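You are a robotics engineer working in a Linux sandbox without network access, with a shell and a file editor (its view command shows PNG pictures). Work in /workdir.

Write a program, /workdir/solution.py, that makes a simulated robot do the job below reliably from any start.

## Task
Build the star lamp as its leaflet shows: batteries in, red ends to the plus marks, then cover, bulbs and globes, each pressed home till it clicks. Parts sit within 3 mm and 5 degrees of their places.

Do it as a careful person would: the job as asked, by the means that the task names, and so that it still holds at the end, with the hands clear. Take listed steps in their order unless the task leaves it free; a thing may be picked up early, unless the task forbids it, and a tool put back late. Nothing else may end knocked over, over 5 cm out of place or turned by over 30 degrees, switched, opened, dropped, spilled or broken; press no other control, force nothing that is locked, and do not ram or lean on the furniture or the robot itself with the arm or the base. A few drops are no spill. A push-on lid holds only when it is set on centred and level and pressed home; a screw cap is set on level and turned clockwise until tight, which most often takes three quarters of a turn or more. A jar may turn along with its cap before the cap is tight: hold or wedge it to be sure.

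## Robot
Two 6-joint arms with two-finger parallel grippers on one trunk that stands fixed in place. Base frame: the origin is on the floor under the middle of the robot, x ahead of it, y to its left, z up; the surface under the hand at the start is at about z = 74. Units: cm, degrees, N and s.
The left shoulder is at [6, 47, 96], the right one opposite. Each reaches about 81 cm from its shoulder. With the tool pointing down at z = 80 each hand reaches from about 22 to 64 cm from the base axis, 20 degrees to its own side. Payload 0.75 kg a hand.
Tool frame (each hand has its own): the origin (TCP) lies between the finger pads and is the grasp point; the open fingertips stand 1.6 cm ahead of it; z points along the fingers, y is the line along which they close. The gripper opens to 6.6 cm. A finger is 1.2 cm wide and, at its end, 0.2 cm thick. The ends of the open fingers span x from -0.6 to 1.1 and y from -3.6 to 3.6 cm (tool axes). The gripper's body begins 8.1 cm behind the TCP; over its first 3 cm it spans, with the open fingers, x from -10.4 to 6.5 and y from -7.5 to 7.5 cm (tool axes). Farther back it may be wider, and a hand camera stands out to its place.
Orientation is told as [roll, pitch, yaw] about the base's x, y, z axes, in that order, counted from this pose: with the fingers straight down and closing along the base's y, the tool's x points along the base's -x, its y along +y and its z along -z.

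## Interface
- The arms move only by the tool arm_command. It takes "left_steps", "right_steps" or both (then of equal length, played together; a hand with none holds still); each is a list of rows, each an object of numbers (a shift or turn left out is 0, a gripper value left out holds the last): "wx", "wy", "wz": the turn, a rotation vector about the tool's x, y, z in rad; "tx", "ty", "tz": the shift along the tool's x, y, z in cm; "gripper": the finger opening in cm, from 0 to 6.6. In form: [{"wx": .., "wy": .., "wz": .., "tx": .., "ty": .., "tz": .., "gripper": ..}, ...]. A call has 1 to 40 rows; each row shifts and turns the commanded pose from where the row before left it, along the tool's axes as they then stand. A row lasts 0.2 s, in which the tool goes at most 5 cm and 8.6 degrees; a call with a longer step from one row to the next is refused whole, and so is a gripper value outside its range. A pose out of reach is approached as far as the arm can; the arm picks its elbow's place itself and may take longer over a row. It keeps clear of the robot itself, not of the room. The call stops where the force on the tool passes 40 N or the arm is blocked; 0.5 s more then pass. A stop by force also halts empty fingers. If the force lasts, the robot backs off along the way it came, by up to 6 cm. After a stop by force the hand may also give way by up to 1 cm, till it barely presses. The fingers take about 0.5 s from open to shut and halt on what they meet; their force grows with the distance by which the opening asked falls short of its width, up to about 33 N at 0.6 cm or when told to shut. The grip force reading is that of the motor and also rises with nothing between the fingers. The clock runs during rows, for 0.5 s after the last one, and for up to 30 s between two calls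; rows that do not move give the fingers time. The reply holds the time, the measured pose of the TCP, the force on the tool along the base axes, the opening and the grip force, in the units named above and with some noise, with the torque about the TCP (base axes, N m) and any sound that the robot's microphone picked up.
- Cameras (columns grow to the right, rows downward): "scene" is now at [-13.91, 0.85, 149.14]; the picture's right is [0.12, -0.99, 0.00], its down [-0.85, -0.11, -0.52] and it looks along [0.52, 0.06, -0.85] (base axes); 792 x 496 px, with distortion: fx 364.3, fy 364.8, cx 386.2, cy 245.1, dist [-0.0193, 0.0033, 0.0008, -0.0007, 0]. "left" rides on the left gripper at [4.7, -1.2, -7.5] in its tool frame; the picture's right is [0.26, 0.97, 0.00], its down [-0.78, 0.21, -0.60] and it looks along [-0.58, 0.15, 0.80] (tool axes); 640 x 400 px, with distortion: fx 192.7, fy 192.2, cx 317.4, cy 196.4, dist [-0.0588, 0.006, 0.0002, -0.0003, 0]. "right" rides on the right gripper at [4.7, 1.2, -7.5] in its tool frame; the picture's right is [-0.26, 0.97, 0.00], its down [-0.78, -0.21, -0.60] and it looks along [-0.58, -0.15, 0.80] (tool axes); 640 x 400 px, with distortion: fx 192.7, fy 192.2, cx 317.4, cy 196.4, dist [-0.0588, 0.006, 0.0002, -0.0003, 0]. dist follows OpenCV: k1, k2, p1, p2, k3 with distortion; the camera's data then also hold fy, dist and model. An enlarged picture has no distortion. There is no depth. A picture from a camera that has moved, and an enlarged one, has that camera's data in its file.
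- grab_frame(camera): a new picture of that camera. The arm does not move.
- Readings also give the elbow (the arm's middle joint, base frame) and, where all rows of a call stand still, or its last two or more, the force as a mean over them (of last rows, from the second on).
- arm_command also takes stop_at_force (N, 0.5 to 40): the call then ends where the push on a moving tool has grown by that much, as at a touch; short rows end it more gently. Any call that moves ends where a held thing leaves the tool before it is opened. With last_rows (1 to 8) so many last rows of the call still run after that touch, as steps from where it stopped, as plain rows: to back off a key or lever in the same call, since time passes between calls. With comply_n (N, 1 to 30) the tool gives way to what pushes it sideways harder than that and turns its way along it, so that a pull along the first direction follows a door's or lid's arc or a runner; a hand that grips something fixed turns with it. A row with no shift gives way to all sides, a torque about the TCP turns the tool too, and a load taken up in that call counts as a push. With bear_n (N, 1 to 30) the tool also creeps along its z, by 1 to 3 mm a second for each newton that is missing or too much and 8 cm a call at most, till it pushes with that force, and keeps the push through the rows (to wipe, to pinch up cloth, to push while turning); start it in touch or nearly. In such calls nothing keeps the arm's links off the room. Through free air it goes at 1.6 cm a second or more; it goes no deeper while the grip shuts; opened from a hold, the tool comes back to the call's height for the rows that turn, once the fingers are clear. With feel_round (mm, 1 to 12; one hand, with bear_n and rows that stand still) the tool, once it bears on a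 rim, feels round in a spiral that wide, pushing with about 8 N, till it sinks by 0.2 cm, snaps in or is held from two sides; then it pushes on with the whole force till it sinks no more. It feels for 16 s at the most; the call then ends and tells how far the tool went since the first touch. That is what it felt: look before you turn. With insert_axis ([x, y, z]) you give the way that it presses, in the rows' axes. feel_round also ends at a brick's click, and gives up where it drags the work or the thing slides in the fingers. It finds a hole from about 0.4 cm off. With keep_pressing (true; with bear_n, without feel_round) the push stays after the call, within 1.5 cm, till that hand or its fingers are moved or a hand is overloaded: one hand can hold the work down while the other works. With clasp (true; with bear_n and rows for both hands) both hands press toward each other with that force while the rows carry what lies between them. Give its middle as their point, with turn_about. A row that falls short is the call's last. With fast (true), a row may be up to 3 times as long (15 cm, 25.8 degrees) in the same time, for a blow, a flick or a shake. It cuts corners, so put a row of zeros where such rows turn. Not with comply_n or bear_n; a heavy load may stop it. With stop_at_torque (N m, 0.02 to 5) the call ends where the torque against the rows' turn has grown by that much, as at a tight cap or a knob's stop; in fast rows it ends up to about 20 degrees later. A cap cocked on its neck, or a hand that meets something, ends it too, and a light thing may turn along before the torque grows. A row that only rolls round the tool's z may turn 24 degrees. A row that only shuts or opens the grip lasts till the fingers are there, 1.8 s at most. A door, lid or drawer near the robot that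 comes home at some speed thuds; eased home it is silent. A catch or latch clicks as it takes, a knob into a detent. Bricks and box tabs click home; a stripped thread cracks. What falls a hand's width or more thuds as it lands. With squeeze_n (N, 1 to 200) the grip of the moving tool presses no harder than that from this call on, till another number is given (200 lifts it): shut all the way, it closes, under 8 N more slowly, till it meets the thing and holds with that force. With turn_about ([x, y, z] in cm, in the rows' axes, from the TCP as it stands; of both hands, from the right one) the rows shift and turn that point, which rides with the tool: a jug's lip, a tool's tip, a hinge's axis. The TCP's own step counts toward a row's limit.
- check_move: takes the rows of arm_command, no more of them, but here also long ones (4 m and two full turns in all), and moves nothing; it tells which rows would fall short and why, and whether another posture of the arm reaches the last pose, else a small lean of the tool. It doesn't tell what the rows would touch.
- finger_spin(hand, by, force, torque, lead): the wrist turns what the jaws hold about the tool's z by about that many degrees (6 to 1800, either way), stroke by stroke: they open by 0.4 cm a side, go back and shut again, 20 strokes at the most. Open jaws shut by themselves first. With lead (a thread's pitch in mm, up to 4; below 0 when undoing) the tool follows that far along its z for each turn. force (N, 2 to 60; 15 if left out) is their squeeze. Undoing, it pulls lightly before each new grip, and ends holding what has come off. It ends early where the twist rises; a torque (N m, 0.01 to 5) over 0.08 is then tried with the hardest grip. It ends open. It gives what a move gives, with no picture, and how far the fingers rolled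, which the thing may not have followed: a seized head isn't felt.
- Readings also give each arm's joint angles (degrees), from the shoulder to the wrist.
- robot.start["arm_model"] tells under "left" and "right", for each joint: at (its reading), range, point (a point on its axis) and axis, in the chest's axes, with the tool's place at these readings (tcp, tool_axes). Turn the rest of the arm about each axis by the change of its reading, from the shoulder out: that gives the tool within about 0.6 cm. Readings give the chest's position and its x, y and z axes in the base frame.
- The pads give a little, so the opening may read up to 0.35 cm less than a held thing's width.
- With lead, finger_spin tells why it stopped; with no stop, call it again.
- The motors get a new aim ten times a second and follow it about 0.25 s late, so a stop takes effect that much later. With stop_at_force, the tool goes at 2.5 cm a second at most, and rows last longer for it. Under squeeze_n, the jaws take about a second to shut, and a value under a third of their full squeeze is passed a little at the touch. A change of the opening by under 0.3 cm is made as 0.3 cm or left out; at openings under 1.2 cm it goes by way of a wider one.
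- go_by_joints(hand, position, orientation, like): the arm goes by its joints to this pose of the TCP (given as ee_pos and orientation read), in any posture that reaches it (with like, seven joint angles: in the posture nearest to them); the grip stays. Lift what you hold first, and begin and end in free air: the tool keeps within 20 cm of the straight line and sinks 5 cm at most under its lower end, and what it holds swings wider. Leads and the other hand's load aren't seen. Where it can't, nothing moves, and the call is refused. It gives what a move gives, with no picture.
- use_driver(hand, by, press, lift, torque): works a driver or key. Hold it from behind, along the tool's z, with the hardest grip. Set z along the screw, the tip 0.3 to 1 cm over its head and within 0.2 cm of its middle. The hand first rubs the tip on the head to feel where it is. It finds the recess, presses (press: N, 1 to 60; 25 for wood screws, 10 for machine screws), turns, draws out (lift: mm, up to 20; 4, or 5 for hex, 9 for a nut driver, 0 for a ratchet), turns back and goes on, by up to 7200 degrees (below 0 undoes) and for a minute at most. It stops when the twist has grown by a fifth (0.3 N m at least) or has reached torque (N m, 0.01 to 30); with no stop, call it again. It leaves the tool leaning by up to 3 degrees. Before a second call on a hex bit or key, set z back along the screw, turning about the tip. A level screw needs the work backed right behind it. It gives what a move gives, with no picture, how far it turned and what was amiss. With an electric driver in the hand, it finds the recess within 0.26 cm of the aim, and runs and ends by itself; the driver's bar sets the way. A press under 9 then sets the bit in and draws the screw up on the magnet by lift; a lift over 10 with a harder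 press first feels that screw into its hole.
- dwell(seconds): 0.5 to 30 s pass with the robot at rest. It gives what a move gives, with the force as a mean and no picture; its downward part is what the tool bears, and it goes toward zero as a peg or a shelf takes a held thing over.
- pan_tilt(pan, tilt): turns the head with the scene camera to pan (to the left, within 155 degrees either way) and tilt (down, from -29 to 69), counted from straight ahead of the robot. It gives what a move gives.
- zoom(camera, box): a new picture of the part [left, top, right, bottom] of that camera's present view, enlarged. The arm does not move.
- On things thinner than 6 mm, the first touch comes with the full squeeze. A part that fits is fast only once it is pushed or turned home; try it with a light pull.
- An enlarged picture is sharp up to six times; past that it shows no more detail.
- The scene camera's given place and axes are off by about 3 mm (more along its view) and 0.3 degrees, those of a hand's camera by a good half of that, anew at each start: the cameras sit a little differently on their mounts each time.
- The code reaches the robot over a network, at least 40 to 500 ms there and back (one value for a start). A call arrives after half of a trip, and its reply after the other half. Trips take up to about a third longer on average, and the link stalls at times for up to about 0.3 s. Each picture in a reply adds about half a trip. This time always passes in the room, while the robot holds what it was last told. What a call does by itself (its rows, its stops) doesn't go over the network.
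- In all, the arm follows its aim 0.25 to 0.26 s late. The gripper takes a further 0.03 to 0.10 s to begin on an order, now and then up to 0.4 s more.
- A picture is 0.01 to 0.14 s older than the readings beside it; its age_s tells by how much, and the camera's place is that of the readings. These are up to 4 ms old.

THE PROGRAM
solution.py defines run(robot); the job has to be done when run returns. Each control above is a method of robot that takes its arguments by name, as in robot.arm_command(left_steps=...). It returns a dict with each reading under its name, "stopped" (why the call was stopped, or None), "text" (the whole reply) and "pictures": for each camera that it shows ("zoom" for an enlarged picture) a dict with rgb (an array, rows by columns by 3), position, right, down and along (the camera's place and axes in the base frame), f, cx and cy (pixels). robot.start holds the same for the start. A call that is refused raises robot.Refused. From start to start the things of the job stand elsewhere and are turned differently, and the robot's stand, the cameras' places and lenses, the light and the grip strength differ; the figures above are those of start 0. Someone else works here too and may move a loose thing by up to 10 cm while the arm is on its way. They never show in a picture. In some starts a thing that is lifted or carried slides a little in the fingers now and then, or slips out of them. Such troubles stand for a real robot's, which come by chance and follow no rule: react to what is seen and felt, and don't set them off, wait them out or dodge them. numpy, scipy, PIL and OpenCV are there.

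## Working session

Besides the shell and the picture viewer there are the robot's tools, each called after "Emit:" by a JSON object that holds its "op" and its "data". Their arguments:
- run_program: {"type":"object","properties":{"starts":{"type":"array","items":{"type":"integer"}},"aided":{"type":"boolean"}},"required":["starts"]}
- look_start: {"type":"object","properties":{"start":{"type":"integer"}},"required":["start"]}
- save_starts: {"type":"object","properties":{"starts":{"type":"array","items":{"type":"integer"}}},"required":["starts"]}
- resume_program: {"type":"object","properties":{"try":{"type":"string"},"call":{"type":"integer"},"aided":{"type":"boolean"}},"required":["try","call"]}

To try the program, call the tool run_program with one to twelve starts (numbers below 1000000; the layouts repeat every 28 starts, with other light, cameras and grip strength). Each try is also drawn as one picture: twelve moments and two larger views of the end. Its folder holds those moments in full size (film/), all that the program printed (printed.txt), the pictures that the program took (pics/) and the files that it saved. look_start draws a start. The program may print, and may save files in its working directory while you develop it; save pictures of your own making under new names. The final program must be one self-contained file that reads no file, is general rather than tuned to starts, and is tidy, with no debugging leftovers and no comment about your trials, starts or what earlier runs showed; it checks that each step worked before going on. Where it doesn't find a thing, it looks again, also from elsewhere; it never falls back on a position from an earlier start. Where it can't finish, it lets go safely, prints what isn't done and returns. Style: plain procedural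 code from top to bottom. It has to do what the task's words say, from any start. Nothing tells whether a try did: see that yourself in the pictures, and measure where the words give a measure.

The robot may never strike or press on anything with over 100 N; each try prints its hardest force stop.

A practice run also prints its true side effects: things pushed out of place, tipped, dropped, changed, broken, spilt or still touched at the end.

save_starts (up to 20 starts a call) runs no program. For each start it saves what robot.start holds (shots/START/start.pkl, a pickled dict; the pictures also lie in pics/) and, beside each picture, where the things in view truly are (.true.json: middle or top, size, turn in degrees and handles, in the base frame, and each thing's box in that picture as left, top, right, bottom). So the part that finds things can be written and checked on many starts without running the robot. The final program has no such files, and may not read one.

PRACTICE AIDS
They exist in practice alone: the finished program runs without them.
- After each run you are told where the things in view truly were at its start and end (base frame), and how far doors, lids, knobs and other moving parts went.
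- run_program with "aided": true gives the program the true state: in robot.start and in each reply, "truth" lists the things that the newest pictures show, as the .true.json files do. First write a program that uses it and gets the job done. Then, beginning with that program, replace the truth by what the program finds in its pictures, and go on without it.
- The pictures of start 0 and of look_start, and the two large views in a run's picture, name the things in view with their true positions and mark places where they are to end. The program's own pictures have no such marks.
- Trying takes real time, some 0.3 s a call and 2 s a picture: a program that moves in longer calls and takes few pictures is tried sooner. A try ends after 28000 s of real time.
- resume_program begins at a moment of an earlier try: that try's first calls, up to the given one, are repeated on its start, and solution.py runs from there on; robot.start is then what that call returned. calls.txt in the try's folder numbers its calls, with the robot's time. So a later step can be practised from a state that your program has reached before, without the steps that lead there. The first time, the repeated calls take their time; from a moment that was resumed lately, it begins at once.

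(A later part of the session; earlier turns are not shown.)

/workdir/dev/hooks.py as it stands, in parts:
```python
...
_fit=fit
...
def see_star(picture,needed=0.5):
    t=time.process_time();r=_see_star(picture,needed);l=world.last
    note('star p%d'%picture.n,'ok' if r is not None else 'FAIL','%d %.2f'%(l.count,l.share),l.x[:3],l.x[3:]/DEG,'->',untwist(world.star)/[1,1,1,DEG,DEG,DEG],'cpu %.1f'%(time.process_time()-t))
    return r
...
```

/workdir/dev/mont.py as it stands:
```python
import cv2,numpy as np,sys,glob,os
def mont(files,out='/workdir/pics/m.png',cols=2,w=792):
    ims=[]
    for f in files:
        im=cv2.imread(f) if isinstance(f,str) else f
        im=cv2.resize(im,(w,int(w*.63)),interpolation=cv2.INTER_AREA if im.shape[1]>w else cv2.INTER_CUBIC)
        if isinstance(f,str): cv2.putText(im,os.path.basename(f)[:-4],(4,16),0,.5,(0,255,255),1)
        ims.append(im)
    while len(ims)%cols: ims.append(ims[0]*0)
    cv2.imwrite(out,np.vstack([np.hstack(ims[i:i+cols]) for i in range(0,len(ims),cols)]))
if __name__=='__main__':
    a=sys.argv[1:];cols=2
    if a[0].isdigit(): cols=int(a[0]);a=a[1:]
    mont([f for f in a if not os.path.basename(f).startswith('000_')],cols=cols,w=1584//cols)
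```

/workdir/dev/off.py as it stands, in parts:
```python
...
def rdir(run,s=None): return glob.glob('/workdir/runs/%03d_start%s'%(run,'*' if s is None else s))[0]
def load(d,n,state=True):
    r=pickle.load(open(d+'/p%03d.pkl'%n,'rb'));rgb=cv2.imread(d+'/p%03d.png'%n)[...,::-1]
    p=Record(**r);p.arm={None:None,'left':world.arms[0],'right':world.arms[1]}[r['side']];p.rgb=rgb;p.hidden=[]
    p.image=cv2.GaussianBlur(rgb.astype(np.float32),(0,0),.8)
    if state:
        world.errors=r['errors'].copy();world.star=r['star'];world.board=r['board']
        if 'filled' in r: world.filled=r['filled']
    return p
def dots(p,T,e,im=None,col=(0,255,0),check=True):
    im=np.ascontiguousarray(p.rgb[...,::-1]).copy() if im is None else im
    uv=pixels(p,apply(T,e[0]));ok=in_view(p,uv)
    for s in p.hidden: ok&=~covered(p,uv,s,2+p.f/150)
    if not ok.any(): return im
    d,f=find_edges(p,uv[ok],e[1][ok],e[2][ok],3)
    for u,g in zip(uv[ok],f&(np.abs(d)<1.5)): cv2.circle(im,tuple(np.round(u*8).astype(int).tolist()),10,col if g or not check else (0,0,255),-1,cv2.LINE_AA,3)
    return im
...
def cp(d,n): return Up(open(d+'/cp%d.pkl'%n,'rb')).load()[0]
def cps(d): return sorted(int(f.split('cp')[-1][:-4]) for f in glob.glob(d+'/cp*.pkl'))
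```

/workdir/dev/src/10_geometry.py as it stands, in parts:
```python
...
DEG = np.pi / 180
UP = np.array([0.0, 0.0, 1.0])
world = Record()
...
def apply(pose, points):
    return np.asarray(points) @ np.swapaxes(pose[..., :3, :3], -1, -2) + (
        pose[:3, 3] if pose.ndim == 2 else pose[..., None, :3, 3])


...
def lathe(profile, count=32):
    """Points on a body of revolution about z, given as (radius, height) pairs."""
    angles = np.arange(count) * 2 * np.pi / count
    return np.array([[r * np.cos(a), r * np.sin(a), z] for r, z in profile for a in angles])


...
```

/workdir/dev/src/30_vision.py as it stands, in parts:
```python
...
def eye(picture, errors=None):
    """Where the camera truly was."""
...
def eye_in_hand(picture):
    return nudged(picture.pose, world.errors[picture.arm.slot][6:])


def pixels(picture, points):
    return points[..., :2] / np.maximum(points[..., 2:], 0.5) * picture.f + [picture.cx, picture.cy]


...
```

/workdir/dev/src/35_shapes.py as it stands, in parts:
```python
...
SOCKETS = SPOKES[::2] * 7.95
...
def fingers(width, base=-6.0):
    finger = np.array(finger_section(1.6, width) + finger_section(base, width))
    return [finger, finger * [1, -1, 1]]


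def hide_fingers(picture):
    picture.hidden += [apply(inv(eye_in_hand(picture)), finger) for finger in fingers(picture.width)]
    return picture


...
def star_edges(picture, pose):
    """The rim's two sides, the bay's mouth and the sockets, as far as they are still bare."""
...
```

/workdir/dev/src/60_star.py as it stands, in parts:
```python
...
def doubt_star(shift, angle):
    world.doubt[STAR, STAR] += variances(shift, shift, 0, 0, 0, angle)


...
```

View /workdir/pics/m.png

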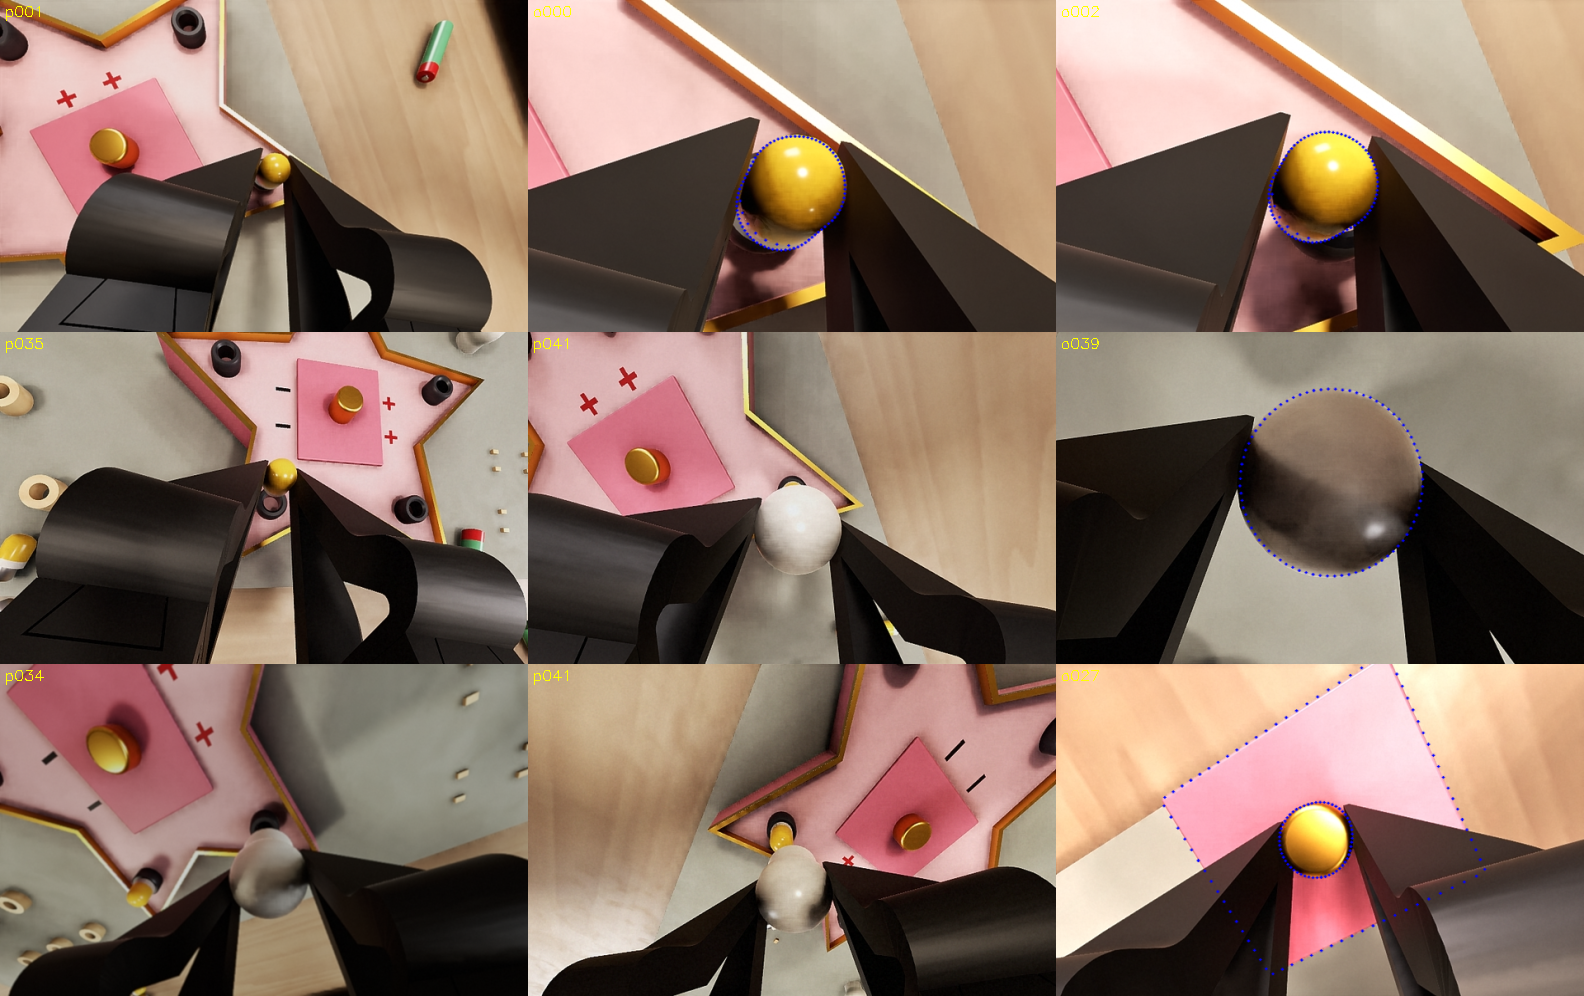

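```bash
cd /workdir; cat > /tmp/b.py <<'E'
exec(open('/workdir/dev/off.py').read())
def mounts(width):
    m=lathe([(1.25,width/2+0.9),(1.25,width/2+5.2)],12)[:,[0,2,1]]+(0.0,0,-4.3)
    return [m,m*[1,-1,1]]
ims=[]
for d,n in((rdir(26),1),(rdir(25,7),34),(rdir(25,8),41),(rdir(25,0),29),(rdir(25,0),4),(rdir(25,0),9)):
    p=load(d,n);im=p.rgb[...,::-1].copy();im=(255*(im/255.)**.6).astype(np.uint8);print(p.side,p.width,p.f)
    if not p.arm: continue
    for s,c in [(f,(0,255,0)) for f in fingers(p.width)]+[(m,(0,0,255)) for m in mounts(p.width)]:
        uv=pixels(p,apply(inv(eye_in_hand(p)),s));cv2.polylines(im,[cv2.convexHull(uv.astype(np.int32))],True,c,1)
    ims.append(im)
mont(ims,cols=2,w=700)
E
python /tmp/b.py
```

```text
left 1.22 275.3
right 2.97 266.0
right 2.83 265.2
right 1.6 280.6
left 4.0 163.1
right 4.0 163.1
```

View /workdir/pics/m.png

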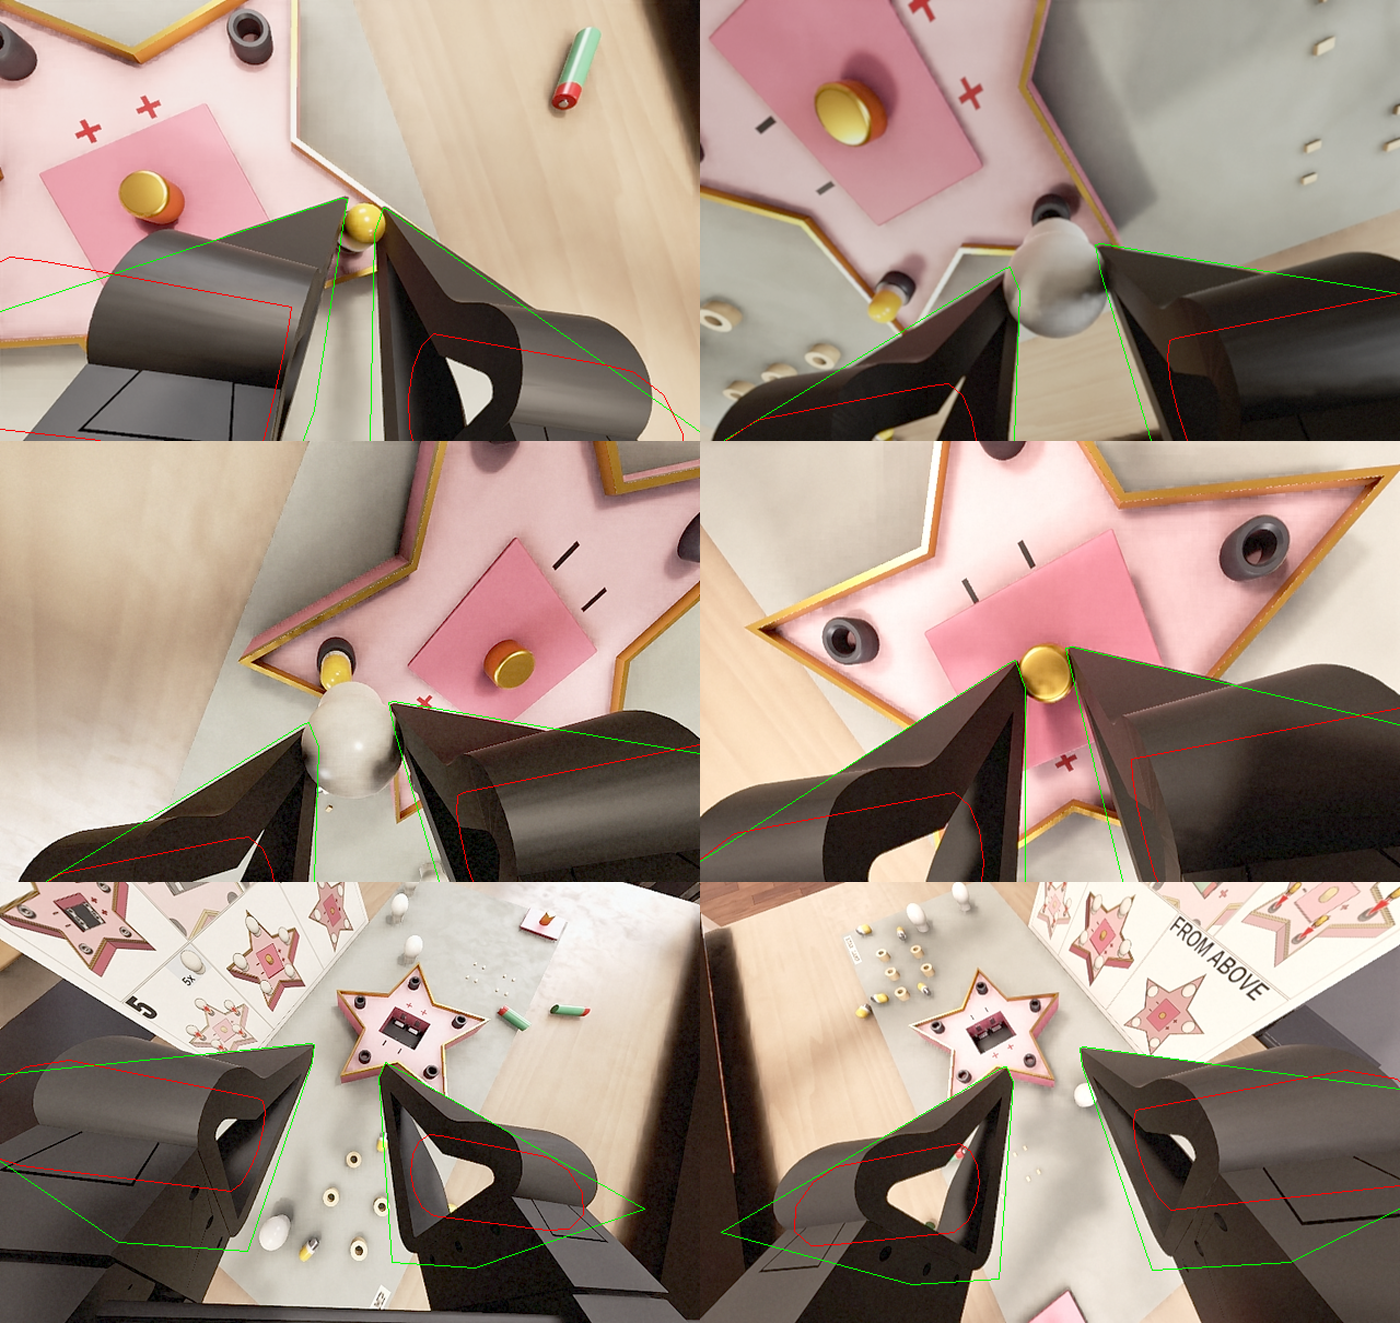

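```bash
cd /workdir; cat > /tmp/b.py <<'E'
exec(open('/workdir/dev/off.py').read())
ims=[]
for d,n,c in((rdir(25,0),41,109),(rdir(25,7),34,96),(rdir(25,8),41,112),(rdir(25,4),35,94)):
    k=max(i for i in cps(d) if i<=c);w=cp(d,k)
    p=load(d,n);hide_fingers(p);world.filled=w['filled'];world.doubt=w['doubt'].copy();h=w['arms'][p.side=='right'].held
    p.hidden+=[apply(inv(eye_in_hand(p))@h.in_hand,s) for s in h.kind.solids]
    T=see_star(p,0.1);e=star_edges(p,T);ims.append(dots(p,T,e))
mont(ims,cols=2,w=700)
E
python /tmp/b.py
```

```text
(no output)
```

View /workdir/pics/m.png

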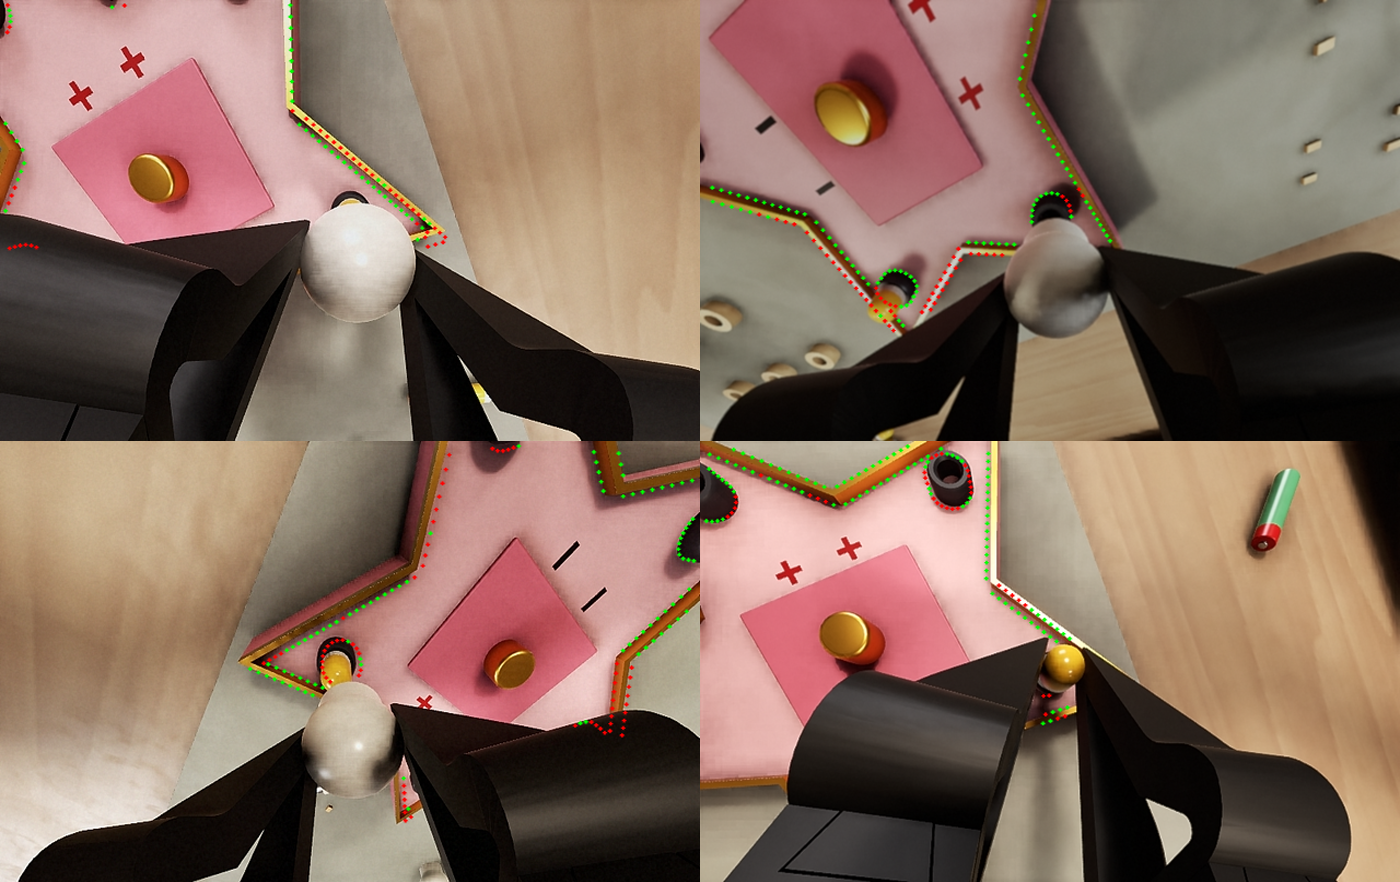

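```bash
cd /workdir; cat > /tmp/b.py <<'E'
exec(open('/workdir/dev/off.py').read())
ims=[];_fit=fit
def fit(*a,**k):
    world.last=_fit(*a,**k);return world.last
for d,n,c in((rdir(25,0),41,109),(rdir(25,7),34,96),(rdir(25,8),41,112),(rdir(25,4),35,94)):
  for dbt in(0,.4,2):
    k=max(i for i in cps(d) if i<=c-3);w=cp(d,k)
    p=load(d,n);hide_fingers(p);world.filled=w['filled'];world.doubt=w['doubt'].copy();h=w['arms'][p.side=='right'].held
    doubt_star(min(dbt,.4),min(dbt,.4)*5*DEG)
    if dbt==2: world.doubt[:24,:24]+=np.eye(24)*np.tile([(1*DEG)**2]*6+[0]*6,2)
    p.hidden+=[apply(inv(eye_in_hand(p))@h.in_hand,s) for s in h.kind.solids]
    cam=eye(p);tip=(cam@inv(eye_in_hand(p))@h.in_hand)[:3,3]
    T=see_star(p,0.1);e=star_edges(p,T);l=world.last;so=apply(cam@T,SOCKETS+UP);so=so[np.argmin(norm(so-tip,axis=1))]
    print(n,dbt,l.count,'%.2f'%l.share,l.x[:3],l.x[3:]/DEG,'socket',so)
  ims.append(dots(p,T,e))
mont(ims,cols=2,w=700)
E
python /tmp/b.py
```

```text
41 0 45 0.56 [-0.08 -0.06  0.16] [-0.3  -0.17 -0.49] socket [44.22  4.06 78.6 ]
41 0.4 43 0.49 [ 0.1  -0.26 -0.1 ] [0.05 0.1  0.11] socket [44.04  3.81 78.64]
41 2 44 0.55 [-0.08 -0.06  0.16] [-0.9   0.14 -0.69] socket [44.33  3.78 76.3 ]
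34 0 85 0.65 [ 0.1  -0.14  0.03] [-0.35  0.18 -0.73] socket [48.66 -9.84 78.43]
34 0.4 88 0.62 [ 0.15 -0.15 -0.28] [-0.61 -0.05 -1.04] socket [48.69 -9.81 78.1 ]
34 2 89 0.64 [ 0.14 -0.18 -0.11] [-2.    0.14 -1.03] socket [ 48.97 -10.33  78.78]
41 0 85 0.57 [-0.18 -0.32 -0.1 ] [-0.18  0.28 -0.72] socket [43.64 -5.49 78.46]
41 0.4 119 0.82 [-0.41 -0.41  0.06] [-0.12  0.01 -1.45] socket [43.62 -5.49 78.47]
41 2 118 0.81 [-0.41 -0.41  0.07] [-0.21  0.04 -1.48] socket [43.61 -5.48 78.49]
35 0 94 0.64 [-0.02 -0.04  0.13] [-0.38 -0.03 -0.1 ] socket [44.84  4.59 78.39]
35 0.4 117 0.79 [-0.02 -0.29 -0.04] [-0.05  0.28 -1.16] socket [44.87  4.6  78.39]
35 2 110 0.74 [-0.07 -0.1   0.13] [-0.36  2.02 -1.65] socket [44.89  4.86 78.75]
```

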